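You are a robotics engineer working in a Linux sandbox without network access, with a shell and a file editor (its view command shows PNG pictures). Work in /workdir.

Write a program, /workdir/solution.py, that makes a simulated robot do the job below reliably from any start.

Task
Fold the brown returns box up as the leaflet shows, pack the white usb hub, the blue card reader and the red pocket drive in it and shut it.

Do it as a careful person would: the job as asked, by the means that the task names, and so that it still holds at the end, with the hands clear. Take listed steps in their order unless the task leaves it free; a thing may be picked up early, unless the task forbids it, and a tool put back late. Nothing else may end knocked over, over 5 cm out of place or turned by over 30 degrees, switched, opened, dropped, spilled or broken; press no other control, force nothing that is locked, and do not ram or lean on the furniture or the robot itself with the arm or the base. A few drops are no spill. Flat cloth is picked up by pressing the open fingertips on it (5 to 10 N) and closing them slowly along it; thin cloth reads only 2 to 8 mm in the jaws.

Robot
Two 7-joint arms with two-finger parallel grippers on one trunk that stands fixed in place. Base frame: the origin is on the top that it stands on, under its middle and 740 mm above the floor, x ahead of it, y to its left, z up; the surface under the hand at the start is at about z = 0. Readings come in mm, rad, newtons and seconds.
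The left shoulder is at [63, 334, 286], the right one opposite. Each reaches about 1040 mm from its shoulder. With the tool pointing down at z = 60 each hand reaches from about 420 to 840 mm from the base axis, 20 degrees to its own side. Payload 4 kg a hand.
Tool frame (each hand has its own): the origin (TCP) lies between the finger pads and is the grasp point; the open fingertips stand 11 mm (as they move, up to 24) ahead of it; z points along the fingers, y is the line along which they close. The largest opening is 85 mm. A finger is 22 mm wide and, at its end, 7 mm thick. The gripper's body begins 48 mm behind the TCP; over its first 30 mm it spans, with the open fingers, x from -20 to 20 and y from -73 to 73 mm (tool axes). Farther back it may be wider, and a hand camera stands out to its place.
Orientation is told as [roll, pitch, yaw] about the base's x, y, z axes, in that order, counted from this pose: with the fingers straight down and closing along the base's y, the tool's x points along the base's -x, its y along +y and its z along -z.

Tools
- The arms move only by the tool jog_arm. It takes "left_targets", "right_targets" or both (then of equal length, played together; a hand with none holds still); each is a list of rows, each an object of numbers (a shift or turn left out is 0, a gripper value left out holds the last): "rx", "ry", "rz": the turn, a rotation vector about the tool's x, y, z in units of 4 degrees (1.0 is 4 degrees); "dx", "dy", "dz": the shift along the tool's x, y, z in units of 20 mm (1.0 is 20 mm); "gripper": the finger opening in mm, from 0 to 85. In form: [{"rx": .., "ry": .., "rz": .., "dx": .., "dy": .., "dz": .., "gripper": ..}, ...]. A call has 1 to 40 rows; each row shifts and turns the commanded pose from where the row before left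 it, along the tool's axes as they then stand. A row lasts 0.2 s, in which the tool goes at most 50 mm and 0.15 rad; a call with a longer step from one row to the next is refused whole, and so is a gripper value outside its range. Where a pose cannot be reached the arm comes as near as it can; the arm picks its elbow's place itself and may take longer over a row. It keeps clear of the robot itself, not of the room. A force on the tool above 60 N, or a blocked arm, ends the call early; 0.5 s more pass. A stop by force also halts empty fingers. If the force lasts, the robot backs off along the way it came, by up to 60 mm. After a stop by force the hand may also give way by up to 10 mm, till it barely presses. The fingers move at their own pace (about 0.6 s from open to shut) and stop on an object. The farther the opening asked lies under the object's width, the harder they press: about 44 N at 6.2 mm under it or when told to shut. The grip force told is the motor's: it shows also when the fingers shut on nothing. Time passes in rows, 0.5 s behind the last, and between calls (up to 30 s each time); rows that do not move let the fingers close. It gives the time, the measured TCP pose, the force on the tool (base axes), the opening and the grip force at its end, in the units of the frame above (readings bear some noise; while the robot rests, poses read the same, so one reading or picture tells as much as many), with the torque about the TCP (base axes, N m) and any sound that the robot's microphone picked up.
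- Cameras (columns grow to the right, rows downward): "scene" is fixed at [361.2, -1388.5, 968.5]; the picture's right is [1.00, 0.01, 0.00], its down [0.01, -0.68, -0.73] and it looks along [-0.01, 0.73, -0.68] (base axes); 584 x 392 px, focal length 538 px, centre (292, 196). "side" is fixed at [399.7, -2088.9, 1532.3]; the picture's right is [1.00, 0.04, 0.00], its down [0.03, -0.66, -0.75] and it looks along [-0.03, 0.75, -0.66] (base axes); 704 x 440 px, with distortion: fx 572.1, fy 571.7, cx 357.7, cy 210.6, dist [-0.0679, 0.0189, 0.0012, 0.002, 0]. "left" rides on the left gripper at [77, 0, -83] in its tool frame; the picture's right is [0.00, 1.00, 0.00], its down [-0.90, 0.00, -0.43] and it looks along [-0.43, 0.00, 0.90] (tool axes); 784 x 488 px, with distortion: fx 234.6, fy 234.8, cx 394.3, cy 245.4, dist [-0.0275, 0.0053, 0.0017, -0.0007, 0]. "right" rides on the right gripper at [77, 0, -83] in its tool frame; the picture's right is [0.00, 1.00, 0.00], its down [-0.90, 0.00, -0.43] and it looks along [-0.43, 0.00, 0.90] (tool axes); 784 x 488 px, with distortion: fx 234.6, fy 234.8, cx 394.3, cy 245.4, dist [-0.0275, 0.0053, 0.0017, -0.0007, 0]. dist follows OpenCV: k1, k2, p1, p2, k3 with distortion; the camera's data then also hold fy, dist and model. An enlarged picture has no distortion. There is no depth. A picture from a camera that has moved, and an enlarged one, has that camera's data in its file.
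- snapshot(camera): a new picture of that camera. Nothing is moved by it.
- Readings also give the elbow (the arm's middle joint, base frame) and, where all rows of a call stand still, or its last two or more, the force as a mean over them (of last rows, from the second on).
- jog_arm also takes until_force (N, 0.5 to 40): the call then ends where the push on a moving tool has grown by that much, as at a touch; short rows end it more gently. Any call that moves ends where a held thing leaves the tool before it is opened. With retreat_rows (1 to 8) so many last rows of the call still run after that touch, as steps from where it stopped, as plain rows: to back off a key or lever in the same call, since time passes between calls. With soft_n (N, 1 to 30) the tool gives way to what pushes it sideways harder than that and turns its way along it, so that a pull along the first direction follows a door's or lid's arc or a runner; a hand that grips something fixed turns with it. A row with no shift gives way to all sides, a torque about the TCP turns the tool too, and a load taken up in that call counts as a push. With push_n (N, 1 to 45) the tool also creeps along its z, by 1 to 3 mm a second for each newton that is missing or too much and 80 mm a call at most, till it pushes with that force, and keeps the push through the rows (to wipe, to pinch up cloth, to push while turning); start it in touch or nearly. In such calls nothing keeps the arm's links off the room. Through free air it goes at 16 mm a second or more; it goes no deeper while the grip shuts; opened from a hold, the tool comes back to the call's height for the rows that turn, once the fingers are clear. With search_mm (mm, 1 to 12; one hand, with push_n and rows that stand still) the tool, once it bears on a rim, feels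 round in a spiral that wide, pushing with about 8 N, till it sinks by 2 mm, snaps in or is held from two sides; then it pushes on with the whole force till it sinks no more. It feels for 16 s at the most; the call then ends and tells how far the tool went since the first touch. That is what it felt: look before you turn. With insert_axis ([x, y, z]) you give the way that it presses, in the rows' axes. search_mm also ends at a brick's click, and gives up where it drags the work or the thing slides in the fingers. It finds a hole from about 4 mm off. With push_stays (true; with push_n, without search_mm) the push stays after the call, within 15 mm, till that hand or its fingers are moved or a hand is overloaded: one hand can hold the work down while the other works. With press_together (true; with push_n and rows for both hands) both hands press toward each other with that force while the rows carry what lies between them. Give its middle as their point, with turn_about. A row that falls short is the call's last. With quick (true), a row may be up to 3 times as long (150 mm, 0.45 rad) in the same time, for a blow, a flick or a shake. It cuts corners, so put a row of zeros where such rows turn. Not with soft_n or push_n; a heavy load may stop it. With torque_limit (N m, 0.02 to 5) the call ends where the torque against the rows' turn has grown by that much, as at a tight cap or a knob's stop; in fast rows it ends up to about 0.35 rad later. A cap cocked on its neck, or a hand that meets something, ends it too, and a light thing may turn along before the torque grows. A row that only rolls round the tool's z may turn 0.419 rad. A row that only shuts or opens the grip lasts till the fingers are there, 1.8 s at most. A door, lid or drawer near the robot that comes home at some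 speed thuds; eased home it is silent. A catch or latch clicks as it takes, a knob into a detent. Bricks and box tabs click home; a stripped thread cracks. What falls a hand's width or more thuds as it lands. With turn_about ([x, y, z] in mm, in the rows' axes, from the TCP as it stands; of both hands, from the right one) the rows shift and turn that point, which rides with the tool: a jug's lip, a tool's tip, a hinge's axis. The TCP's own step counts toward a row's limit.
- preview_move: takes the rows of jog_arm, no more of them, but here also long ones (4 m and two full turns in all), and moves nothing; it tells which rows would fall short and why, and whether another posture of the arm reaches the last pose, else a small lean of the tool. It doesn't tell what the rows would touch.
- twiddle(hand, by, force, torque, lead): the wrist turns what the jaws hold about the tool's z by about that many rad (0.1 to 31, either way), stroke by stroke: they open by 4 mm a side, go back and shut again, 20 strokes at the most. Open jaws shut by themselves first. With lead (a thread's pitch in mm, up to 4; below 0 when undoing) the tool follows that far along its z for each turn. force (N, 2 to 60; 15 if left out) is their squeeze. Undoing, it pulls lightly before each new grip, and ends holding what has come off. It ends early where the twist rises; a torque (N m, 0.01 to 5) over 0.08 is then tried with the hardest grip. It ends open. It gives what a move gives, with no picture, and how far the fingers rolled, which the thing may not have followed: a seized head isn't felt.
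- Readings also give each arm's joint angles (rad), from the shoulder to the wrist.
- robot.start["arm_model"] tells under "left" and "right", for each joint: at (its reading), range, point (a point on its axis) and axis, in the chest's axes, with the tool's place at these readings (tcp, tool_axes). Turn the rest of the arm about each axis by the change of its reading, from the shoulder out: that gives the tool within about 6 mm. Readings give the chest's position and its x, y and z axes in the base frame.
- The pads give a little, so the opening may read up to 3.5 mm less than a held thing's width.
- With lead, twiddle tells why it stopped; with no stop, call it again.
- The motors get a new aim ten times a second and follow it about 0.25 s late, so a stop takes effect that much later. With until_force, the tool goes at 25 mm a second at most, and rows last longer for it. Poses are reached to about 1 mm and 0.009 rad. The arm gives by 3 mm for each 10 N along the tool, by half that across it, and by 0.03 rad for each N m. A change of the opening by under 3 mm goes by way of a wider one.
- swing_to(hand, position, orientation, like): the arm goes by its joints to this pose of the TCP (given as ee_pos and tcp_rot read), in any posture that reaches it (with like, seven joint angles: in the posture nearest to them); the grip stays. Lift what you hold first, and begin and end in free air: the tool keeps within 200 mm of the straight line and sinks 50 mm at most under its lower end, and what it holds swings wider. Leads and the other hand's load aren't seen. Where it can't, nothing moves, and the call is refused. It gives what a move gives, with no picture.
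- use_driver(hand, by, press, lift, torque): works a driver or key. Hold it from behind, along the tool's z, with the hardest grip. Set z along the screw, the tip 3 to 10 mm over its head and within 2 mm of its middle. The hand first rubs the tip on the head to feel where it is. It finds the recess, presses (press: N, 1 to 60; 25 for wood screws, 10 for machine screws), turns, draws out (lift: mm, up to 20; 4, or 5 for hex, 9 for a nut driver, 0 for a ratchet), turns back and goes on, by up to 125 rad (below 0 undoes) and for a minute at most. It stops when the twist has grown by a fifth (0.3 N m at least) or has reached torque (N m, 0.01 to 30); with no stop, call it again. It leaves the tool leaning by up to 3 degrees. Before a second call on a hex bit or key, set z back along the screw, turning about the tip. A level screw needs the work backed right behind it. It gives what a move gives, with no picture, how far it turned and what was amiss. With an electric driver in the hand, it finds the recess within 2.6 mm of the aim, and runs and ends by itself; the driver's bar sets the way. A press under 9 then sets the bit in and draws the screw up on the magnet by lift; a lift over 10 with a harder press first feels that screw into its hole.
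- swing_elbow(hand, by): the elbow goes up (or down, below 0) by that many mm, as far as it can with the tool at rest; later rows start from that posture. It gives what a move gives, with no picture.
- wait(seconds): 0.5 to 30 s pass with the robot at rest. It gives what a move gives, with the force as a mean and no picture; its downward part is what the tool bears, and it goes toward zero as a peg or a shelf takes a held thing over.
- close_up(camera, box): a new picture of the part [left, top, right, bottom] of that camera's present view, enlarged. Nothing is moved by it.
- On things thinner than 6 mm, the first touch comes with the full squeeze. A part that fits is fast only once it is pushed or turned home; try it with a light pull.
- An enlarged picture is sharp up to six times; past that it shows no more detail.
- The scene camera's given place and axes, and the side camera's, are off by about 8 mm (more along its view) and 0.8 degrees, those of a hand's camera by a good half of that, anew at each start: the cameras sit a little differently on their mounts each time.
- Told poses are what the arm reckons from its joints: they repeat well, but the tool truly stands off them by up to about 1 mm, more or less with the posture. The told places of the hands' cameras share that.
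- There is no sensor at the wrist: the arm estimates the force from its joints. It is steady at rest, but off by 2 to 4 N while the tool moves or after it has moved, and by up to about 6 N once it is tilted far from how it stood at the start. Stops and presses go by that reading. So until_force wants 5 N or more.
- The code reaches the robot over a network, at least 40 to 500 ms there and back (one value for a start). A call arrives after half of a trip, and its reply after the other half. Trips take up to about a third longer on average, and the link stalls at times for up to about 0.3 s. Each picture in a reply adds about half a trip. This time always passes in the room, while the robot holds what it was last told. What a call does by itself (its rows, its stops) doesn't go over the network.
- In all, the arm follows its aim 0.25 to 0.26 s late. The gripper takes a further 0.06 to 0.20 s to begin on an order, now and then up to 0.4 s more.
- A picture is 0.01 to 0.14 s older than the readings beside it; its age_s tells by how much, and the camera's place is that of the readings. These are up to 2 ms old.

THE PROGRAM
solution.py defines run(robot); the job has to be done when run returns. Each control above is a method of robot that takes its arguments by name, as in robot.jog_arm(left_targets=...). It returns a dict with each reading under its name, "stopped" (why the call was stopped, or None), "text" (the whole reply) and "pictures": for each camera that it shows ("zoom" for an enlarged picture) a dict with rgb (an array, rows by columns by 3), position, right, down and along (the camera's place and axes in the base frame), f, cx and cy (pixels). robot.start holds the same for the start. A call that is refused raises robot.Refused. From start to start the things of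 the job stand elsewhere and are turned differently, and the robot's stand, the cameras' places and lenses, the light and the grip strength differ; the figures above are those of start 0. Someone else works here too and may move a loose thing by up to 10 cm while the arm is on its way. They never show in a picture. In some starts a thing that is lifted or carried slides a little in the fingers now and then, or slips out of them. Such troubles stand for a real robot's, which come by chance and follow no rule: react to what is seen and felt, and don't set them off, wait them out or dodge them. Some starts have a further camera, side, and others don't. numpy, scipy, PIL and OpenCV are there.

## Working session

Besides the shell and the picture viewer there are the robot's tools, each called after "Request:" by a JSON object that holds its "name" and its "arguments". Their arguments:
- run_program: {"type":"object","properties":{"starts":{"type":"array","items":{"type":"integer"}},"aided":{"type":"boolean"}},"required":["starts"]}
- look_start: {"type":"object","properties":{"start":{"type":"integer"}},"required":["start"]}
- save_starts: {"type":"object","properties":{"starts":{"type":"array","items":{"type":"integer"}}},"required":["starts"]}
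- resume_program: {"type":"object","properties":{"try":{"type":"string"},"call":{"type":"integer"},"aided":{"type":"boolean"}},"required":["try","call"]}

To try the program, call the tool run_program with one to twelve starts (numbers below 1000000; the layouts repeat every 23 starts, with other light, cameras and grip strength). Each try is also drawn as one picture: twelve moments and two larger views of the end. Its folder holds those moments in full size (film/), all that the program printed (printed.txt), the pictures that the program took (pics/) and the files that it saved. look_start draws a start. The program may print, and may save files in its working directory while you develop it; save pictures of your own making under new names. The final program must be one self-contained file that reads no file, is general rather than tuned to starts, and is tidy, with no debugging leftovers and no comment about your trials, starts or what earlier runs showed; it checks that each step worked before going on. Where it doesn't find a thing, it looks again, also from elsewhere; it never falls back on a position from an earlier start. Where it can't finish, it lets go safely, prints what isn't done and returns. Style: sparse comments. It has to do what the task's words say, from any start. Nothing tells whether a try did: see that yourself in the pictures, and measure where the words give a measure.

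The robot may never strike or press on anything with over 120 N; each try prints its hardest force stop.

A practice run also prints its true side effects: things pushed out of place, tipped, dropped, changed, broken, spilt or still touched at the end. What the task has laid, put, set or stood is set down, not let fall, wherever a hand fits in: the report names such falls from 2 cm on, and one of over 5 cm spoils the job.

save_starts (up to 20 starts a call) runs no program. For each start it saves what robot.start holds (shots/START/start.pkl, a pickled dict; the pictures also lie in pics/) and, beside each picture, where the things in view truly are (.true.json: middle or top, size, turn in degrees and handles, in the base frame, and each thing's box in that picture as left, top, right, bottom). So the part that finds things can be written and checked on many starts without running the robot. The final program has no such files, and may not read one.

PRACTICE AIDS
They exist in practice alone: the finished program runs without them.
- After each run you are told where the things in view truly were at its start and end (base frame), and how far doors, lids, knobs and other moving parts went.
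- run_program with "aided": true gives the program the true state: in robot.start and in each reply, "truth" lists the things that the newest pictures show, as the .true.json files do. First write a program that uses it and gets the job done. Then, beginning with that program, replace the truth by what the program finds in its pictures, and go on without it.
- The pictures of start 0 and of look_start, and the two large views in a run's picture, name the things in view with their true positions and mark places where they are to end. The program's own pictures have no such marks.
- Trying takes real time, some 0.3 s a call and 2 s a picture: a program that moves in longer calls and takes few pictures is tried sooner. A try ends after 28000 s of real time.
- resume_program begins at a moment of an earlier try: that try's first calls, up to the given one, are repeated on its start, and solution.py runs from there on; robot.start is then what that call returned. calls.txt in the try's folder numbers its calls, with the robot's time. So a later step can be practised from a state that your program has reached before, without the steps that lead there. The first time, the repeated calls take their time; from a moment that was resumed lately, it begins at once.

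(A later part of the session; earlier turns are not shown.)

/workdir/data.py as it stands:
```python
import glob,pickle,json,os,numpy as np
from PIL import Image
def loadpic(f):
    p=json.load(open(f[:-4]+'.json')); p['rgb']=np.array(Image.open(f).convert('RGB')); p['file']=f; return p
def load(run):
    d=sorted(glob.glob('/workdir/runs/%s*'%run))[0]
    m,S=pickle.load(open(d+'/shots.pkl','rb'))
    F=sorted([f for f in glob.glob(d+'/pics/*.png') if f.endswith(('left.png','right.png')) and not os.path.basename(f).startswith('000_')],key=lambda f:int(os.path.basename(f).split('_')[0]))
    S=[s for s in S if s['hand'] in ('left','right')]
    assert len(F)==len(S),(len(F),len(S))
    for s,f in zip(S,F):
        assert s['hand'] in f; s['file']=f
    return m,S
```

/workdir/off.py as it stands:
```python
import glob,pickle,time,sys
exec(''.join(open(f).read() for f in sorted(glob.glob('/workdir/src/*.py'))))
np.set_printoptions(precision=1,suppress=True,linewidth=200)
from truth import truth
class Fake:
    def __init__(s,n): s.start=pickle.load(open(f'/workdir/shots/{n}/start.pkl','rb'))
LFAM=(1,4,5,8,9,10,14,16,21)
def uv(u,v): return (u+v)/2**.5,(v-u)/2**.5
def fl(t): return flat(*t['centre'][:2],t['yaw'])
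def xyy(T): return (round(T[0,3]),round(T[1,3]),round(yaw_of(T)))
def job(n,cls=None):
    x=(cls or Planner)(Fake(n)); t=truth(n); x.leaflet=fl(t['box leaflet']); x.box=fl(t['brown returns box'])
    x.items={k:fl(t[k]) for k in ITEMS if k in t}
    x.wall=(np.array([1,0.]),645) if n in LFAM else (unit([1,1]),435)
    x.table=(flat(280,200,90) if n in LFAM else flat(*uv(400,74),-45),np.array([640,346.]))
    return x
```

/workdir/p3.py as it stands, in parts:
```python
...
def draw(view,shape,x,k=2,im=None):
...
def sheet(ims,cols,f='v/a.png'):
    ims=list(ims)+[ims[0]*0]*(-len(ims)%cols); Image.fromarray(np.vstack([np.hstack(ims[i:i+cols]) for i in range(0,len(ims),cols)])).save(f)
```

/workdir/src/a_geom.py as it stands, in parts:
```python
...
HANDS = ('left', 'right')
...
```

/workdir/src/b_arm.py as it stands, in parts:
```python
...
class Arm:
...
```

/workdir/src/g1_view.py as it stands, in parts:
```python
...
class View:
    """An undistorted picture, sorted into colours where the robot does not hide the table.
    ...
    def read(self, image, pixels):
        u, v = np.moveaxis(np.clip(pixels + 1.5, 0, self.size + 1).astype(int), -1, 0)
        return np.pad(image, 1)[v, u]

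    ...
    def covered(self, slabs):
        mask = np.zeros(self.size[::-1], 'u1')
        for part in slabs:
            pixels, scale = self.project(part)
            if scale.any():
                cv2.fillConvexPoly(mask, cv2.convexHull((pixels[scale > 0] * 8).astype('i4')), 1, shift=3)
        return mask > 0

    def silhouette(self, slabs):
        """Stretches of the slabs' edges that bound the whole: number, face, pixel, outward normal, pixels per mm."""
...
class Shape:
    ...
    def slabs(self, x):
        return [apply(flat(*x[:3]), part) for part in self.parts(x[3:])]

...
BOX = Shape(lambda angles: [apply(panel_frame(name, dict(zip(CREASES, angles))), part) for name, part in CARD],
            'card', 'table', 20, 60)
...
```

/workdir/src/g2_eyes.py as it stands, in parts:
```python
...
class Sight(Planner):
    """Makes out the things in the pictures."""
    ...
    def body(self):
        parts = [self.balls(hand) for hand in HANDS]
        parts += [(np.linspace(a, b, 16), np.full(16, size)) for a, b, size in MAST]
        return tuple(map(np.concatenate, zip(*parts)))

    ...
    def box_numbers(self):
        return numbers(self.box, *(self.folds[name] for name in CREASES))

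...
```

```bash
cd /workdir; for r in 242 243 244 245 247 248 249 250 251 257; do echo "$r: $(grep -a Trouble runs/067_start$r/printed.txt | cut -c10-70 | sort | uniq -c | tr '\n' ';' | sed 's/  */ /g')"; done; ./lg 067_start246 0 325 | grep -a "look\|==\|Trouble\|up \|angle" | cut -c1-150 | tail -24
```

```text
242:  1 the box is not where it was;
243:  1 the right hand holds 0 mm in place of 32;
244:  5 the box does not get to its place;
245:  1 the box is not where it was;
247:  1 the right hand met something beside the red pocket drive;
248: 
249:  1 the box is not where it was;
250:  1 the right hand was stopped: stopped in row 3 (right hand): th;
251:  1 the hands cannot get at the box where it lies; 1 the left hand was stopped: out of reach;
257: 
#88 look err[0.8 0.0 0.0] (196, 0) | true (240 -101 13.0) 
#97 look err[1.9 0.4 0.2] (200, 0) | true (242 -110 14.0) 
#133 angle 132.7 135 l tip [80.5 -9.5 29.6] F [3.7 1.6 0. ] op 40.0 
#134 angle 141.3 149 l tip [76.2 -9.7 25.4] F [6.7 2.9 6.9] op 40.4 
#135 angle 144.3 153.8 l tip [ 74.9 -10. 23.8] F [8. 3.5 7.5] op 40.8 
#142 look err[-0.2 -1.9 0.1] (215, 0) side+ 87/87 ear+- -13/-13 ear++ -12/-13 | true (242 -110 14.0) side+=87 ear+-=-13 ear++=-13
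#142 == step 1 side- place (245 -116 14.8)
#163 angle 133.3 135 l tip [-74.6 -9.7 29.5] F [-3.4 2.8 3.7] op 40.4 
#164 angle 141.6 149 l tip [-70.3 -9.8 25.5] F [-6.6 5.6 8.5] op 40.8 
#165 angle 145.0 153.4 l tip [-68.9 -10. 23.5] F [-6.7 5.7 11. ] op 41.2 
#172 look err[0.2 -2.0 -0.1] (215, 1) side- 87/86 ear-- -12/-11 ear-+ -10/-11 | true (250 -109 15.0) side-=86 ear-+=-11 ear--=-11
#172 == step 2 ear+- place (245 -116 14.8)
#195 look err[0.5 -0.9 -0.2] (203, 1) ear+- 88/85 | true (251 -110 15.0) side+=85 ear+-=85
#195 == step 3 ear-- place (245 -116 14.8)
#217 look err[1.2 -1.2 -0.3] (195, 0) ear-- 86/85 | true (252 -111 15.0) ear--=85
#217 == step 4 ear++ place (245 -116 14.8)
#239 look err[0.8 -0.7 -0.1] (188, 0) ear++ 83/85 | true (253 -113 15.0) ear++=85
#239 == step 5 ear-+ place (371 -180 44.8)
#250 look err[2.3 -0.2 -0.4] (184, 0) | true (370 -180 45.0) 
#273 look err[1.0 -0.6 -0.5] (180, 0) ear-+ 82/85 | true (373 -180 45.0) ear-+=85
#273 == step 6 front place (371 -180 44.8)
#292 up r tip [ -0.1 -72.2 90.5] F [ 1.1 -4.3 -0.5] op 40.0 
#298 look err[1.2 0.2 -0.5] (189, 0) front 43/44 rim 10/8 inner 5/1 | true (370 -179 45.0) front=44 rim=8
#298 == step 7 rim place (371 -180 44.8)
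```

```bash
cd /workdir; ./lg 067_start246 273 334 | grep -av "drift\|glance"; grep -a " up \|creased\|rolled" runs/067_start2*/printed.txt | grep -av "17[0-9]\.[0-9]\] F" | sed -E 's/runs.067_start//; s/printed.txt//; s/t[0-9]+ r[0-9]+//; s/  +/ /g' | cut -c1-90 | paste - - - | cut -c1-230;  for r in 242 243 244 245 246 247 248 249 250 251 257; do grep -a -B1 "== step 7" runs/067_start$r/printed.txt | head -1 | sed 's/.*|//'; done
```

```text
#273 look err[1.0 -0.6 -0.5] (180, 0) ear-+ 82/85 | true (373 -180 45.0) ear-+=85
#273 == step 6 front place (371 -180 44.8)
#273 team 30.5 right 2 [ 0. 22.4 29.2] [-0. -5. -8.7]
#289 edge 10.5 7.2 r tip [ 2. -203.5 0.2] F [-1. -9.8 2.1] op 40.0 
#292 up r tip [ -0.1 -72.2 90.5] F [ 1.1 -4.3 -0.5] op 40.0 
#298 look err[1.2 0.2 -0.5] (189, 0) front 43/44 rim 10/8 inner 5/1 | true (370 -179 45.0) front=44 rim=8
#298 == step 7 rim place (371 -180 44.8)
#298 team 35.0 right 0 [ 0. 200. 26.9] [ 0. 0. -10.]
#319 creased r tip [ -2.2 -75.2 53.7] F [-0. -7.6 2.5] op 0.0 
#321 eased r tip [ 1.8 -49.3 72.4] F [ -2.3 -16.1 6.7] op 0.0 
#322 rolled r tip [ 4.6 -38.8 39.2] F [-4.2 24.3 45.8] op 0.0 
#333 look err[-0.6 -0.7 -0.5] (237, 44) front 75/80 rim 38/32 inner 2/2 side- 86/41 side+ 83/43 | true (377 -182 46.0) side+=43 ear+-=92 front=80 rim=32 side-=41 ear--=92
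#333 == step 7 rim place (371 -180 44.8)
#333 team 35.0 right 0 [ 0. 200. 26.9] [ 0. 0. -10.]
242/:#264 up r tip [ -0.1 -70.7 90.3] F [-2.1 -1.3 3.5] op 40.1 	242/:#291 creased r tip [ 0.4 -75. 55.7] F [-2.9 -1.6 26. ] op 0.0 	242/:#294 rolled r tip [ 0.9 -47. 20.2] F [-0.8 3.6 5.6] op 0.0 
243/:#276 up r tip [ 0.3 -70.9 90.2] F [-0.4 -2.5 1.3] op 40.9 	243/:#304 creased r tip [ 0.8 -75.1 57.3] F [-0.1 -1.4 23.1] op 0.0 	243/:#307 rolled r tip [ 0.5 -45.6 22.4] F [-0.6 4.7 5.2] op 0.0 
244/:#922 up l tip [ -0.8 -70.7 90. ] F [-2.3 -1.8 0.2] op 41.0 	244/:#949 creased l tip [ 0.2 -75. 56.9] F [ 0.2 2.4 16.6] op 0.0 	244/:#952 rolled l tip [ -1.2 -46. 23.2] F [0.6 3.5 4.7] op 0.0 
244/:#1096 up l tip [ 46.5 25. 174. ] F [0.5 6.6 2.3] op 40.2 	245/:#269 up r tip [ 0.3 -71.1 90.5] F [-0.3 -4.1 2.4] op 40.0 	245/:#296 creased r tip [ 0.2 -75. 57.9] F [ 1.5 0.7 28.8] op 0.0 
245/:#299 rolled r tip [ 0.7 -45.5 21.7] F [0.6 3.3 6.8] op 0.0 	246/:#292 up r tip [ -0.1 -72.2 90.5] F [ 1.1 -4.3 -0.5] op 40.0 	246/:#319 creased r tip [ -2.2 -75.2 53.7] F [-0. -7.6 2.5] op 0.0 
246/:#322 rolled r tip [ 4.6 -38.8 39.2] F [-4.2 24.3 45.8] op 0.0 	247/:#275 up r tip [ 0.4 -70.8 89.5] F [-2.1 -1. 2.1] op 40.3 	247/:#304 creased r tip [ 0.1 -75. 57.8] F [-1.2 2.3 26.3] op 0.0 
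247/:#307 rolled r tip [ 0.7 -45.5 21.9] F [-0.3 3.5 4.5] op 0.0 	248/:#264 up r tip [ 0.1 -70.5 90. ] F [ 1. -2.5 4.1] op 40.8 	248/:#292 creased r tip [ 0.5 -74.5 57.5] F [-0.2 0.5 26.6] op 0.0 
248/:#295 rolled r tip [ 0.2 -46.2 23.7] F [0.1 1.4 5.3] op 0.0 	249/:#284 up r tip [ 0.6 -71.6 91.1] F [-0.3 -1.4 -0.5] op 40.7 	249/:#311 creased r tip [ 0.4 -74.6 56.8] F [-3.7 1.3 22.5] op 0.0 
249/:#314 rolled r tip [ -0.4 -46.1 22. ] F [-0.4 3.5 2.8] op 0.0 	249/:#457 up r tip [ 46.4 22.4 174. ] F [-0.9 1. 0.7] op 40.7 	250/:#290 up r tip [ 0.7 -70.9 90.5] F [-1.1 -1.5 0.2] op 40.5 
250/:#318 creased r tip [ 0.5 -75. 56. ] F [-0.4 -1.1 12. ] op 0.0 	250/:#321 rolled r tip [ -0.4 -46.2 22.1] F [-1.1 3.5 4. ] op 0.0 	251/:#310 up r tip [ -0.5 -70.4 91.6] F [ 0.8 -3.5 0.7] op 40.2 
251/:#337 creased r tip [ 1.1 -74.1 56.8] F [ 4.8 -0. 26.1] op 0.0 	251/:#340 rolled r tip [ 1.4 -45.7 22. ] F [2.1 2.1 2.3] op 0.0 	257/:#344 up r tip [ -0.1 -70.9 91.4] F [-1.9 -0.8 0.9] op 40.0 
257/:#370 creased r tip [ 0.4 -74.5 62.2] F [-5.3 0. 43.7] op 0.0 	257/:#373 rolled r tip [ 0.1 -45.8 21.7] F [0.2 3.8 4.7] op 0.0 	
 true (458 -455 53.0) front=37 rim=22
 true (442 -511 45.0) front=40 rim=19
 true (399 587 136.0) front=41 rim=16
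 true (448 -469 58.0) rim=19 front=38
 true (370 -179 45.0) front=44 rim=8
 true (467 -428 60.0) front=38 rim=19
 true (440 -499 42.0) rim=22 front=37
 true (417 -516 45.0) rim=14 front=42 side+=85
 true (441 -515 45.0) rim=18 front=40
 true (399 -153 44.0) front=41 rim=17
 true (352 -214 53.0) side+=86 front=40 rim=20
```

```bash
cd /workdir; grep -a "glance NO" runs/067_start24[2459]/printed.txt | cut -c1-110; cat > q5.py <<'EOF'
from p3 import *
def show(run,n,shape=BOX):
    m,S=load(run); x=Sight(Fake(0)); x.arms={h:Arm(m[h],(0,.2,285.8)) for h in HANDS}
    s=[s for s in S if s['n']==n][0]; x.state.update(s['state']); x.box,x.folds=s['box'],s['folds']
    v=View(loadpic(s['file']),s['tint'],s['mount'],x.body()); v.file=s['file']
    im=draw(v,shape,x.box_numbers(),1); slabs=shape.slabs(x.box_numbers())
    _,_,px,nm,sc=v.silhouette(slabs); step=nm*(1.5+5*sc[:,None]); own,rest,mask=v.colours['card'],v.colours['table'],v.covered(slabs)
    for q,a,b in zip(px,v.read(rest&mask,px-step),v.read(own&~mask,px+step)):
        if a or b: cv2.circle(im,tuple(q.astype(int)),4,(255,0,255) if a else (0,255,255),1)
    return im
if __name__=='__main__':
    sheet([show('067_start'+a.split('@')[0],int(a.split('@')[1])) for a in sys.argv[1:]],2)
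EOF
python3 q5.py 252@227 $(for r in 242 245 249; do echo $r@$(grep -a "glance NO" runs/067_start$r/printed.txt | head -1 | cut -d' ' -f1 | tr -d '#'); done)
```

```text
runs/067_start242/printed.txt:#425 t1195 r2228   glance NO l held err[-0.4 1.7 0.1] (64, 32)
runs/067_start245/printed.txt:#431 t1143 r2200   glance NO l held err[0.4 -2.4 -0.1] (86, 31)
runs/067_start249/printed.txt:#546 t1523 r2514   glance NO l held err[-0.7 -1.1 0.9] (79, 39)
```

View /workdir/v/a.png

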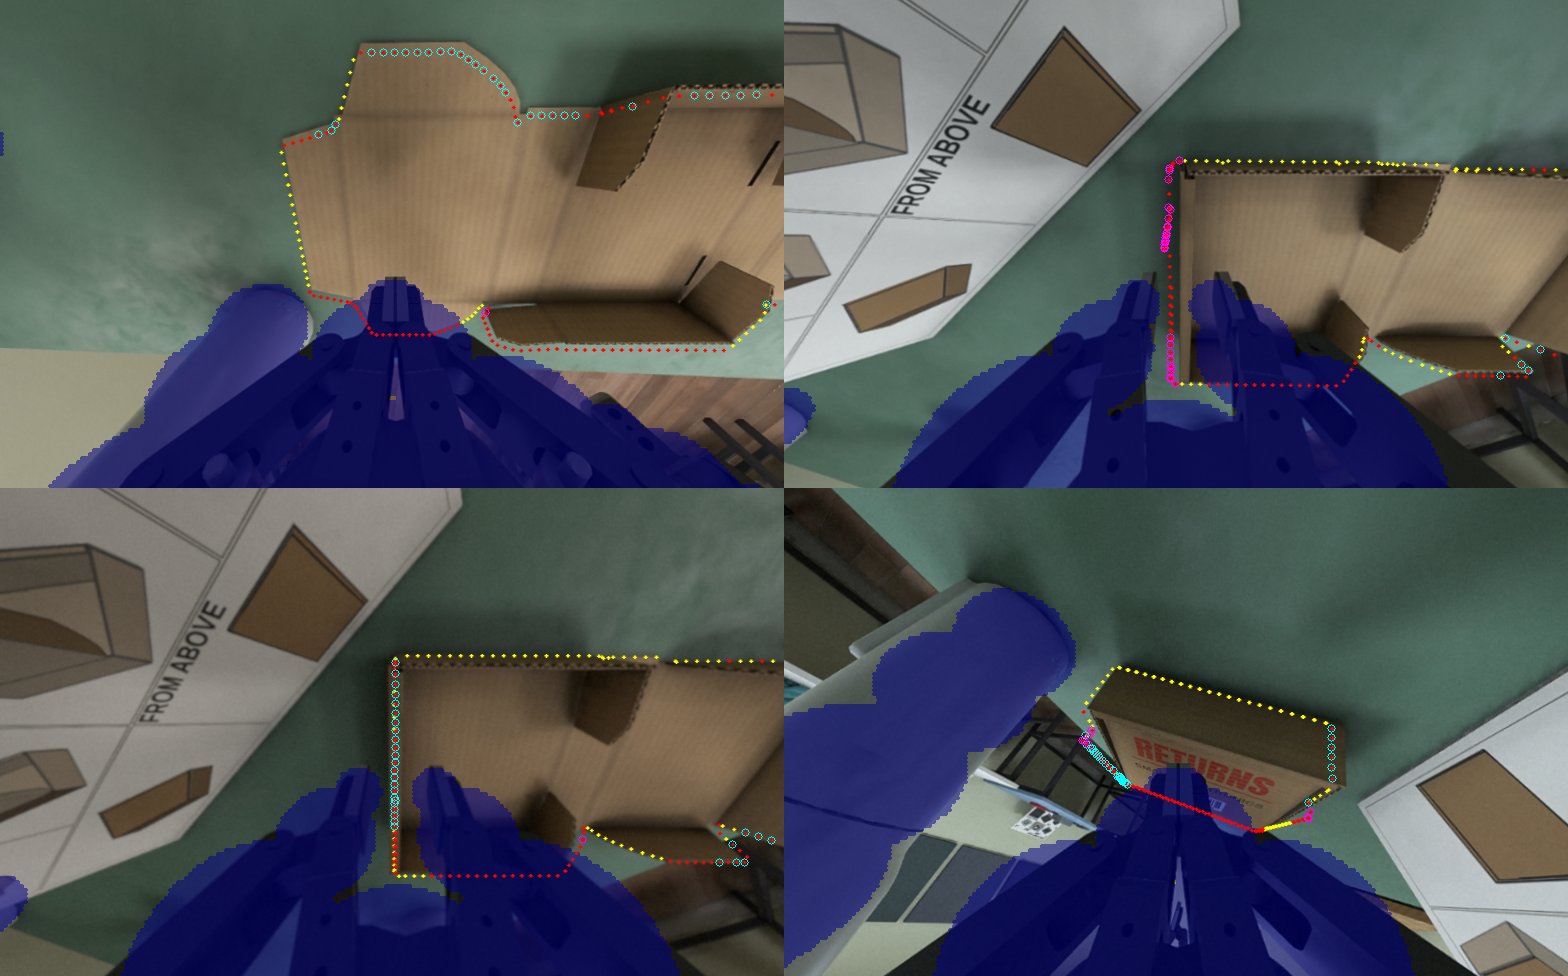

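```bash
cd /workdir; W=130 ./lg 067_start244 0 260 | grep -av "drift\|glance\|spot\|clasp\|down" | head -50; for r in 247 250 251; do echo "--$r"; W=200 ./lg 067_start$r | grep -a -B3 -A2 Trouble | grep -av glance; done
```

```text
#6 calibrate: box err[0.4 0.3 0.2] wall (array([ 1., -0.]), 609.5218065047575) leaflet err[0.6 0.6 -0.7]
#20 calibrated 6 err[-0.9 -0.0 -0.2] [0. 0. 0. 0. 0. 0.] [-1.4 1. -4.3 -0.1 0.1 0.1] [-2.9 -2.3 7.3 -0.4 -0.2 0. ] [0. 0. 0. 0. 0.
#20 hunt ['white usb hub']
#30 hunted err[-1.2 0.7 -0.5]
#30 surveyed table (291 199 89.6) [647.7 348.2] wall (array([ 1., -0.]), 648.4314866186942) leaflet err[0.9 -1.1 -0.5] err[-2.3 0.
#30 plan (395 583 134.6) (251 422 -0.4)
#30 == step 0 side+ place (395 583 134.6)
#30 slide right 11 33 1.7
#41 look err[0.7 -0.1 -0.6] (174, 0) | true (211 351 11.0) 
#41 slide right 4 26 19.8
#52 look err[0.9 -0.2 -0.5] (181, 0) | true (188 389 10.0) 
#52 slide left 11 23 9.3
#61 look err[-0.3 -0.7 -0.1] (179, 0) | true (202 441 23.0) 
#61 slide left 10 21 14.2
#68 ! stopped in row 3 (left hand): the held thing left the tool; the commanded pose is now the 
#71 look err[-0.2 -0.6 -0.2] (192, 0) | true (224 464 34.0) 
#71 slide left 9 19 9.5
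#78 ! stopped in row 3 (left hand): the held thing left the tool; the commanded pose is now the 
#81 look err[0.1 -0.3 -0.2] (198, 0) | true (262 469 47.0) 
#81 slide left 18 18 16.6
#91 look err[2.2 -0.4 -0.1] (157, 0) | true (368 583 95.0) 
#91 slide left 8 8 32.9
#100 look err[2.2 -0.8 -0.0] (197, 0) | true (395 577 106.0) 
#100 slide left 5 5 33.2
#109 look err[1.4 0.3 -0.2] (197, 1) | true (398 576 110.0) 
#109 slide left 5 5 33.2
#118 look err[1.8 -0.0 0.1] (196, 0) | true (400 579 112.0) 
#118 slide left 4 4 33.2
#127 look err[1.4 -0.2 -0.6] (199, 0) | true (400 579 113.0) 
#127 slide left 4 4 33.2
#136 look err[1.9 -0.0 -0.4] (199, 0) | true (400 579 113.0) 
#136 slide left 4 4 33.2
#145 look err[1.3 -0.4 -0.2] (202, 0) | true (400 579 113.0) 
#145 slide left 4 4 33.2
#154 look err[1.2 -0.5 -0.1] (200, 0) | true (400 579 113.0) 
#154 slide left 4 4 33.2
#163 look err[2.1 -0.5 -0.9] (199, 0) | true (399 579 114.0) 
Trouble: the box does not get to its place
#165 look err[1.9 -0.6 -0.9] (200, 0) | true (399 579 114.0) 
#165 == step 0 side+ place (395 583 134.6)
#165 slide left 4 4 33.2
#174 look err[2.1 -0.6 -0.7] (199, 0) | true (399 579 114.0) 
#174 slide left 4 4 33.2
#183 look err[1.9 -0.8 -0.6] (202, 0) | true (399 579 114.0) 
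#183 slide left 4 4 33.2
#192 look err[1.4 -0.2 -0.2] (201, 0) | true (400 578 114.0) 
#192 slide left 4 4 33.2
#199 ! stopped in row 3 (left hand): the held thing left the tool; the commanded pose is now the 
#202 look err[1.5 -0.4 -0.1] (199, 0) | true (400 578 114.0) 
#202 slide left 4 4 33.2
--247
#20 == step 0 side+ place (469 -432 59.9)
#20 transfer red pocket drive right [ 546.3 -335. ] [ 672.2 -246.4]
#24 spot red True err[0.2 -0.9 0.2] (48, 0)
Trouble: the right hand met something beside the red pocket drive
#30 look err[-0.6 -2.4 -0.2] (146, 1) | true (281 -450 29.0) 
#30 == step 0 side+ place (469 -432 59.9)
--250
#53 spot white True err[0.1 -2.2 -0.2] (44, 0)
#56 clasp r tip [-123.8 -287.9 2.3] F [0.8 0.7 0. ] op 32.1 
#59 ! stopped in row 3 (right hand): the held thing left the tool; the commanded pose is now the 
Trouble: the right hand was stopped: stopped in row 3 (right hand): the held thing left the tool; the commanded pose 
#62 spot white True err[-0.5 -2.7 -0.1] (44, 0)
#65 look err[-1.0 -1.5 -0.3] (161, 1) | true (260 -378 62.0) 
--251
#54 down 0 stopped in row 9 (left hand): the force l tip [ 167.3 -500. 2.1] F [ 1.5 0.2 -0.4] op 32.0 
#56 ! left hand out of reach, approached as far as the arm can: row 3 (row 3: the arm would meet the other arm; short by 25.0 mm and 0.0 rad)
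Trouble: the left hand was stopped: out of reach
#57 ! left hand out of reach, approached as far as the arm can: row 1 (row 1: the arm would meet the other arm; short by 11.0 mm and 0.0 rad)
#61 look err[0.5 -1.0 0.1] (135, 0) | true (107 159 -8.0) 
--
#371 drift 11.4 mm 0.1 deg over 100 mm 0 deg leave [ 1. 0.5 -0. 1.8 0. 0.8 1.4]
#375 look err[-0.2 -1.0 -0.5] (204, 0) front 90/90 rim 80/82 inner 98/98 | true (400 -155 44.0) side+=89 ear+-=90 front=90 side-=89 rim=82 ear--=90 inner=98
#375 == step 9 wing+ place (395 -150 45.2)
Trouble: the hands cannot get at the box where it lies
#377 look err[-0.0 -1.0 -0.6] (203, 0) | true (400 -155 44.0) 
#377 == step 9 wing+ place (395 -150 45.2)
```

```bash
cd /workdir && wc -l src/* && cat m && cat src/h_job*
```

```text
  101 src/a_geom.py
  112 src/b_arm.py
   81 src/c_blank.py
  264 src/d_cell.py
  407 src/e_folds.py
  141 src/f_plan.py
  219 src/g1_view.py
  232 src/g2_eyes.py
  347 src/h_job.py
 1904 total
#!/usr/bin/env python3
"""m [truth|eyes|final] [peek] [try call]: builds solution.py"""
import sys,glob,re,base64,py_compile,os
os.chdir('/workdir'); a=sys.argv[1:]
src=''.join(open(f).read() for f in sorted(glob.glob('src/*.py')))
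if a[0]=='final':
    src=re.sub(r'^ *(job|self)\.trace\(.*\n','',src,flags=re.M)
else:
    res={}
    for x in a:
        if '@' in x:
            d,c=x.split('@'); d='runs/'+d
            t=[float(l.split()[1]) for l in open(d+'/calls.txt') if l.split()[0]==c][0]
            res[t]=base64.b64encode(open(glob.glob(d+'/**/state_%s.pkl'%c,recursive=True)[0],'rb').read()).decode()
    stop=[int(x[5:]) for x in a if x.startswith('stop=')]
    src+=open('dev.py').read()+'\nPEEK=%r\nSTOP=%r\nRESUME=%r\n'%('peek' in a,(stop+[None])[0],res)
    src+='class X(Dev,Job): pass\ndef run(robot): dev_run(robot,X)\n'
    if 'exp' in a: src+=open('e1.py').read()
open('solution.py','w').write(src); py_compile.compile('solution.py',doraise=True)


class Job(Eyes):
    def pin(self, hand, T, force):
        """Holds the card down with shut fingers, which would creep aside if the arm's give were not allowed for."""
        self.touch(hand, T)
        z = T[:3, 2]
        soft = .3 + .8 * (1 - z[2] ** 2)
        force = min(force, 17 / soft)
        self.move(hand, [shift(*.8 * force * (.8 * z[2] * z * (1, 1, 0) - soft * EZ)) @ self.aim[hand]], pace=(3, .1))
        while self.press(hand, force):
            force -= 5
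            if force < 12:
                raise Failed('the %s hand cannot hold the card down' % hand)

    def clasp(self, hand, width):
        held = self.grip(hand, 0)
        self.trace('clasp', hand)
        if not max(width - 6, .8) < held < width + 5:
            raise Failed('the %s hand holds %.0f mm in place of %.0f' % (hand, held, width))

    def scoop(self, hand, frame, scoop, first, last, preload=6):
        """Pushes a panel round from the first angle to the last; tells its crease's frame as it was felt."""
        frame = raised(frame, self.touch(hand, frame @ scoop.at_edge(-scoop.outside)))
        if first > scoop.lifted + 3:
            first, lag = max(first - 10, scoop.lifted), 3
            self.move(hand, [frame @ shift(15) @ scoop.push(first), frame @ scoop.push(first, lag)], pace=(8, .1))
        else:
            first, inset, lag = scoop.lifted, 0, 0
            self.move(hand, [raised(frame @ scoop.at_edge(-scoop.outside), .3), raised(frame @ scoop.at_edge(0), -.5)],
                      pace=(3, .1))
            while lag < preload:
                inset += preload + 1.5 - lag
                if inset > preload + 16:
                    raise Failed('the %s hand feels no edge' % hand)
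                self.move(hand, [raised(frame @ scoop.at_edge(inset), -2)], pace=(2.5, .1))
                lag = frame[:3, 0] @ (self.pose(hand)[:3, 3] - self.aim[hand][:3, 3])
            self.trace('edge', hand, inset, lag)
            frame = frame @ shift(lag - inset)
            self.move(hand, [frame @ T for T in scoop.lift(lag)], pace=(2, .03))
        self.move(hand, [frame @ scoop.push(a, lag) for a in np.linspace(first, last, 2 + int((last - first) / 5))[1:]],
                  pace=(6, .05))
        return frame

    def make(self, fold):
        margin, *choice = self.team(fold, self.box)
        if margin <= 0:
            raise Failed('the hands cannot get at the box where it lies')
        hand, i, Q, hold, H = choice
        holder = other(hand)
        self.trace('team', None, margin, hand, i, hold[-1][:3, 3], hold[-1][:3, 2] * 10)
        self.travel_both({hand: (self.box @ fold.ways[i, 0], Q[0]), holder: (self.box @ hold[0], H[0])})
        self.grip(hand, fold.opening)
        self.grip(holder, fold.hold_opening)
        self.glance(holder)
        seen = self.glance(hand)
        fold.take_hold(self, holder, self.box @ hold)
        self.box = self.glance(hand) @ inv(seen) @ self.box
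        self.expected = fold.result
        fold.perform(self, hand, fold.variants[i])
        fold.let_go(self, holder)

    def retreat(self):
        for hand in sorted(HANDS, key=lambda h: self.asked[h] == 0 and self.opening(h) < 1):
            self.aim[hand] = self.pose(hand)
            if self.aim[hand][2, 3] < 130:
                if self.asked[hand] == 0 and self.opening(hand) > 1:
                    self.attempt(hand, [self.aim[hand]], min(85, self.opening(hand) + 18))
                self.attempt(hand, [raised(self.aim[hand], 130 - self.aim[hand][2, 3])], pace=(12, .1))

    def handles(self):
        """Ways to take hold of the box, the opening for them, and the thickness between the fingers."""
        if self.folds['inner'] > 80:
            return wall_grips((0, 45, -45), (0, 25, -25))[0], 35, 9.5
        walls = [s for s in (1, -1) if self.folds['side', s] > 80]
        if walls:
            poses = [panel_frame(('side', s), self.folds) @ turn(EZ, lean, (s * 150, y, 0)) @
                     tool((s * 158, y, BOARD / 2), -s * EX, spin * EY)
                     for s in walls for y in (0, 35, -35) for lean in (0, 20, -20) for spin in (1, -1)]
            return [[T @ shift(z=-75), T] for T in poses], 35, BOARD
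        poses = [touching((0, y, BOARD), leaning(0, 0, spin), -EZ, 85) for y in (40, -30, -120, 110, 200)
                 for spin in range(0, 360, 45)]
        return [[raised(T, 110), T] for T in poses], 85, 0

    def slide(self, path):
        """Slides the box along as much of the path as one hand can go."""
        handles, opening, thickness = self.handles()
        for count in sorted({len(path) * k // 6 for k in range(1, 7)} - {0, 1}, reverse=True):
            ways = np.array([[path[0] @ over, *(path[:count] @ at), path[count - 1] @ over] for over, at in handles])
            best = self.choose(ways, opening, costs=[np.linalg.norm(at[:2, 3] - MIDDLE[:2]) / 30 for _, at in handles])
            if best:
                break
        else:
            raise Failed('no hand can slide the box')
        _, hand, i, Q = best
        self.trace('slide', None, hand, count, len(path), best[0])
        self.begin(hand, ways[i, 0], Q, opening, placed(path[:count], outline_points(self.folds)).reshape(-1, 3) + 60 * EZ)
        self.glance(hand)
        if thickness:
            self.move(hand, ways[i, 1:2])
            self.clasp(hand, thickness)
            self.move(hand, ways[i, 2:-1], pace=(20, .1), holding=True)
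            self.grip(hand, opening)
        else:
            self.drag(hand, ways[i, 1:-1], 12)
        self.relocate(path[count - 1])
        self.move(hand, ways[i, -1:])
        self.overlook()

    def around(self, name, P, box, folds):
        """Distances from the points to each panel and to each of the other items."""
        blocks = [(box @ panel_frame(panel, folds), *BOUNDS[panel]) for panel in PANELS]
        for item in set(self.items) - {name}:
            length, width, height, _ = ITEMS[item]
            blocks.append((self.items[item], (-length / 2, -width / 2, 0), (length / 2, width / 2, height)))
        return np.array([block_distance(P, *block) for block in blocks])

    def grip_margins(self, name, place, box, folds, picking=True):
        """For each hand and each grip on an item in this place; to pick it, the fingers need room beside it."""
        width, takes = ITEMS[name][1], place @ item_grips(name)[0]
        reach = [self.rate(hand, takes, width + 22)[1].reshape(3, -1).max(0) for hand in HANDS]
        margins = np.minimum(reach, panel_gap(*placed_spheres(takes, width + 22), PANELS, box, folds).min(1))
        fingers = placed(takes[:, 1], np.array([(0, s * (width / 2 + out), tip(width) - 13) for s in (1, -1) for out in (4, 15)]))
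        return np.where(picking & (self.around(name, fingers, box, folds).min((0, 2)) < 10), -9, margins)

    def carrying(self, name, start, goal, box, folds):
        """The best way for a hand to take an item from the start to the goal, as choose tells it, and the way."""
        width, ends, (grips, prices) = ITEMS[name][1], [goal, goal @ turn(EZ, 180)], item_grips(name)
        at_start = self.grip_margins(name, start, box, folds)
        if max(start[2, 3], goal[2, 3]) > 1 and folds['back'] > 20:
            at_start[:, 6:] = -9
        fits = np.array([np.minimum(at_start, self.grip_margins(name, end, box, folds, False)).max(0) for end in ends])
        outline = apply(box, outline_points(folds))
        tall, t, ways, costs = outline[outline[:, 2] > 10], np.linspace(0, 1, 13), [], []
        for (k, end), (bulge, high) in product(enumerate(ends), [(b, 0) for b in (0, 130, -130, 260, -260)] + [(0, 1)]):
            aside = np.cross(unit(end[:3, 3] - start[:3, 3] + 1e-3), EZ) * bulge
            path = [shift(*aside * np.sin(np.pi * u)) @ T for u, T in zip(t, [start] + between(start, end, 12))]
            near = [tall[np.linalg.norm(tall[:, :2] - T[:2, 3], axis=1) < 150, 2] for T in path]
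            heights = [max(z.max() * (high and 0 < u < 1) + 35, 75) if len(z) else 30 for z, u in zip(near, t)]
            path = list(map(raised, path, heights))
            edge = self.table_gap(np.array(path)[:, :3, 3])
            for i in np.argsort(prices - fits[k] + 99 * (fits[k] < 3))[:5]:
                if fits[k, i] > 3 and edge.min() > min(edge[0], edge[-1], 45) - 3:
                    ways.append([*(start @ grips[i]), *(path @ grips[i, 1]), *(end @ grips[i, ::-1])])
                    costs.append(abs(bulge) / 25 + 40 * high + prices[i] + apart(start, end)[1])
        if ways:
            ways, costs = np.array(ways), np.array(costs)
            clear = panel_gap(*placed_spheres(ways[:, 2:-2], width), PANELS, box, folds, fingers=True).min(1) > 3
            best = clear.any() and self.choose(ways[clear], width + 22, costs=costs[clear])
            if best:
                return *best, ways[clear][best[2]]

    def set_down(self, hand, over, T):
        """Lowers what the hand holds, and tries a little to the side where it meets something too early."""
        for aside in (0, 7, -7, 14, -14, 0):
            along = shift(*unit(T[:3, 0] * (1, 1, 0)) * aside)
            self.move(hand, [along @ over], holding=True)
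            stopped = self.attempt(hand, [along @ raised(T, -3)], pace=(4, .1), holding=True, until_force=5)
            self.trace('down', hand, aside, stopped and stopped[:40])
            if self.pose(hand)[2, 3] < T[2, 3] + 11 or 'left the tool' in (stopped or ''):
                return
            self.move(hand, [along @ over], holding=True)
        raise Failed('there is no room to set the item down')

    def transfer(self, name, goal):
        width, before = ITEMS[name][1], self.items[name]
        _, hand, _, Q, way = self.carrying(name, before, goal, self.box, self.folds)
        self.trace('transfer', None, name, hand, before[:2, 3], goal[:2, 3])
        self.begin(hand, way[0], Q, width + 22)
        if not self.spot(name, hand):
            return
        way[:3] = self.items[name] @ inv(before) @ way[:3]
        self.move(hand, [way[0], raised(way[1], 25)])
        if self.attempt(hand, way[1:2], pace=(5, .1), until_force=8):
            self.shunned.append((hand, Q[0]))
            raise Failed('the %s hand met something beside the %s' % (hand, name))
        self.clasp(hand, width)
        in_hand = inv(self.aim[hand]) @ self.items[name]
        try:
            for part in np.array_split(way[2:-2], 3):
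                self.move(hand, part, pace=(22, .12), holding=True)
            self.glance(hand)
            self.set_down(hand, way[-3], way[-2])
        except Failed as trouble:
            print('Trouble:', trouble)
            if self.opening(hand) > width - 6:
                passed = np.argmin([apart(T, self.pose(hand))[0] for T in way[2:-2]])
                self.move(hand, way[2 + passed:1:-1], pace=(22, .12), holding=True)
                self.set_down(hand, way[2], way[1])
        self.items[name] = raised(flat(*numbers(self.aim[hand] @ in_hand)), goal[2, 3])
        self.grip(hand, width + 10)
        self.leave(hand, 35)
        self.spot(name, hand)
        if np.linalg.norm(self.items[name][:2, 3] - goal[:2, 3]) > 25 or all(map(self.packed, ITEMS)):
            self.overlook()

    def nudge(self, name, goals=None):
        """Drags an item by its top to one of the goals; by default, to where the fingers can get round it."""
        (length, width, height, _), start = ITEMS[name], self.items[name]
        eases = [0]
        if goals is None:
            goals = [start @ shift(*apply(turn(EZ, bearing), far * EX)) for far in (40, 75, 115) for bearing in range(0, 360, 30)]
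            eases = [self.grip_margins(name, T, self.box, self.folds).max() - apart(start, T)[0] / 12 for T in goals]
        core = slab(symmetric([(length / 2 - 5, 5 - width / 2), (length / 2 - 5, width / 2 - 5)]), 2, 6)[:, 1]
        pads = [(0, 0)] + [(u * (length / 2 - 13), v * (width / 2 - 9)) for u, v in product((1, -1), (0, 1, -1))]
        grips, prices = map(np.array, presses(pads, height))
        options = []
        for ease, goal in sorted(zip(eases, goals), key=lambda pair: -pair[0]):
            path = np.array([start] + between(start, shift(*goal[:3, 3] - start[:3, 3]) @ start, 12))
            P = placed(path, core)
            gaps = np.array([*self.around(name, P, self.box, self.folds), self.stand_gap(P), self.table_gap(P) - 10,
                             leaflet_distance(P, self.leaflet) - 20]).min(-1)
            if len(options) < 6 and (gaps > np.minimum(gaps[:, :1], 14) - 2.5).all():
                ways = np.array([[start @ over, *(path[::4] @ on), path[-1] @ over] for over, on in grips])
                best = self.choose(ways, 0, PANELS, prices)
                if best:
                    options.append((ease + min(best[0], 10) / 2, best[1], best[3], ways[best[2]], path[-1]))
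        if not options:
            raise Failed('the hands cannot get at the %s' % name)
        _, hand, Q, way, end = max(options, key=lambda option: option[0])
        self.trace('nudge', None, name, hand, start[:2, 3], end[:2, 3], way[1, :3, 2] * 10)
        self.begin(hand, way[0], Q, 60)
        if self.spot(name, hand):
            self.grip(hand, 0)
            self.drag(hand, shift(*self.items[name][:3, 3] - start[:3, 3]) @ way[1:-1], 9)
            self.items[name] = end
            self.move(hand, [raised(self.aim[hand], 20), way[-1]], [0, 60])
            self.spot(name, hand)

    def swept(self, places, folds, fold=None):
        """Points of the table under the box in these places, and under the hand that makes the fold in the last."""
        edge = np.concatenate([apply(panel_frame(name, folds), part[:, 0]) for name, part in CARD])
        points = [placed(places, MIDDLE + k * (edge - MIDDLE)).reshape(-1, 3) for k in (1, .7, .4)]
        if fold:
            C, r = placed_spheres(places[-1] @ fold.ways, fold.opening)
            points += [(C + r[:, None] * apply(turn(EZ, a), EX))[C[..., 2] < r + 25] for a in range(0, 360, 45)]
        return np.concatenate(points)[:, :2]

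    def coming(self, steps, places):
        """Points of the table that will be needed once the box is in the first of the places."""
        points = []
        for fold, place, after in zip(steps, places, places[1:] + places[-1:]):
            points.append(self.swept(place[None], fold.folds, fold))
            if after is not place:
                folds = {**fold.folds, **fold.result}
                points.append(self.swept(self.box_path(place, after, folds), folds))
        return np.concatenate(points)

    def set_aside(self, name, now, later, box, folds):
        """Takes an item clear of the points needed now; if possible, also of those needed later, and to a spot from
        which it can be packed into the box."""
        if self.grip_margins(name, self.items[name], self.box, self.folds).max() < 6:
            return self.nudge(name)
        frame, half = self.table
        goals = np.array([flat(*p[:2], yaw_of(frame) + yaw) for p in spots(frame, half, 20) for yaw in (0, 90)])
        P = placed(goals, footprint(name))
        others = np.concatenate([apply(T, footprint(n)) for n, T in self.items.items() if n != name])
        free = np.min([cKDTree(now).query(P[..., :2])[0] - 18, cKDTree(others).query(P)[0] - 35, self.table_gap(P) - 15,
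                       leaflet_distance(P, self.leaflet) - 45, self.stand_gap(P) - 25], (0, 2))
        goals, P, free = goals[free > 0], P[free > 0], free[free > 0]
        upright = (goals[:, None, None] @ item_grips(name)[0][:2]).reshape(-1, 2, 4, 4)
        ease = np.max([self.rate(hand, upright, 70, swivels=(0,))[1].reshape(-1, 2) for hand in HANDS], (0, 2))
        lasting, middle = cKDTree(np.vstack([now, later])).query(P[..., :2])[0].min(1), goals[:, :3, 3]
        merit = np.interp(lasting, (10, 18, 35), (0, 500, 700)) + np.interp(ease, (-9, 5, 30), (0, 600, 900)) + \
            8 * np.minimum(free, 20) - np.linalg.norm(middle - self.items[name][:3, 3], axis=1)
        slot, tried, options = box @ shift(*ITEMS[name][3], BOARD), [np.linalg.norm(middle - self.items[name][:3, 3], axis=1)], []
        for i in np.argsort(-merit):
            if len(tried) < 50 and min(far[i] for far in tried) > 40 + len(tried):
                tried.append(np.linalg.norm(middle - middle[i], axis=1))
                there = self.carrying(name, self.items[name], goals[i], self.box, self.folds)
                if there:
                    onward = (self.carrying(name, goals[i], slot, box, folds) or [-99])[0]
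                    options.append((merit[i] / 20 + there[0] + onward, i))
                    if min(there[0], onward) > 0:
                        break
        if options:
            self.transfer(name, goals[max(options)[1]])
        else:
            self.nudge(name)

    def bring(self, steps, places):
        """Clears the items out of the way and slides the box to its place for the first of the steps."""
        wanted = min(self.team(steps[0], places[0])[0] - 4, 15)
        for _ in range(14):
            off = self.distance(self.box, places[0])
            there = off < 12 or off < 45 and self.team(steps[0], self.box)[0] > wanted
            path = self.box[None] if there else self.box_path(self.box, places[0], self.folds)
            now = self.swept(path, self.folds, steps[0])
            room = {name: cKDTree(now).query(apply(T, footprint(name))[:, :2])[0].min()
                    for name, T in self.items.items() if not self.packed(name)}
            if min(room.values(), default=99) < 10:
                self.set_aside(min(room, key=room.get), now, self.coming(steps, places), places[-1], steps[-1].folds)
            elif there:
                return
            else:
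                self.slide(path)
        raise Failed('the box does not get to its place')

    def pack(self):
        for _ in range(10):
            name = next((name for name in ITEMS if not self.packed(name)), None)
            if name is None:
                return
            slot = self.box @ shift(*ITEMS[name][3], BOARD)
            if self.carrying(name, self.items[name], slot, self.box, self.folds):
                self.transfer(name, slot)
            elif apart(self.items[name], slot)[0] < 40:
                self.nudge(name, [slot])
            else:
                under = self.swept(self.box[None], self.folds)
                self.set_aside(name, under, under, self.box, self.folds)
        raise Failed('not all items are in the box')

    def work(self, steps, places):
        close_views = []
        for k, fold in enumerate(steps):
            self.earlier, self.shunned = self.folds, []
            for _ in range(6):
                try:
                    self.bring(steps[k:], places[k:])
                    close_views = close_views or self.calibrate((1, 1, .6, .6))
                    if fold is steps[-1]:
                        self.pack()
                    self.make(fold)
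                except Failed as trouble:
                    print('Trouble:', trouble)
                    self.retreat()
                self.overlook()
                if fold.done(self):
                    break
            else:
                raise Failed('the %s is not folded' % (fold.name,))


def run(robot):
    job, steps = Job(robot), leaflet_steps()
    try:
        job.survey()
        job.work(steps, job.plan(steps))
    except (Failed, robot.Refused) as trouble:
        with suppress(robot.Refused):
            job.retreat()
        print('The job is not done:', trouble)
        print('Not folded:', [fold.name for fold in steps if not fold.done(job)])
        print('Not packed:', [name for name in ITEMS if not job.packed(name)])
    else:
        print('The box is folded, packed and shut.')
```

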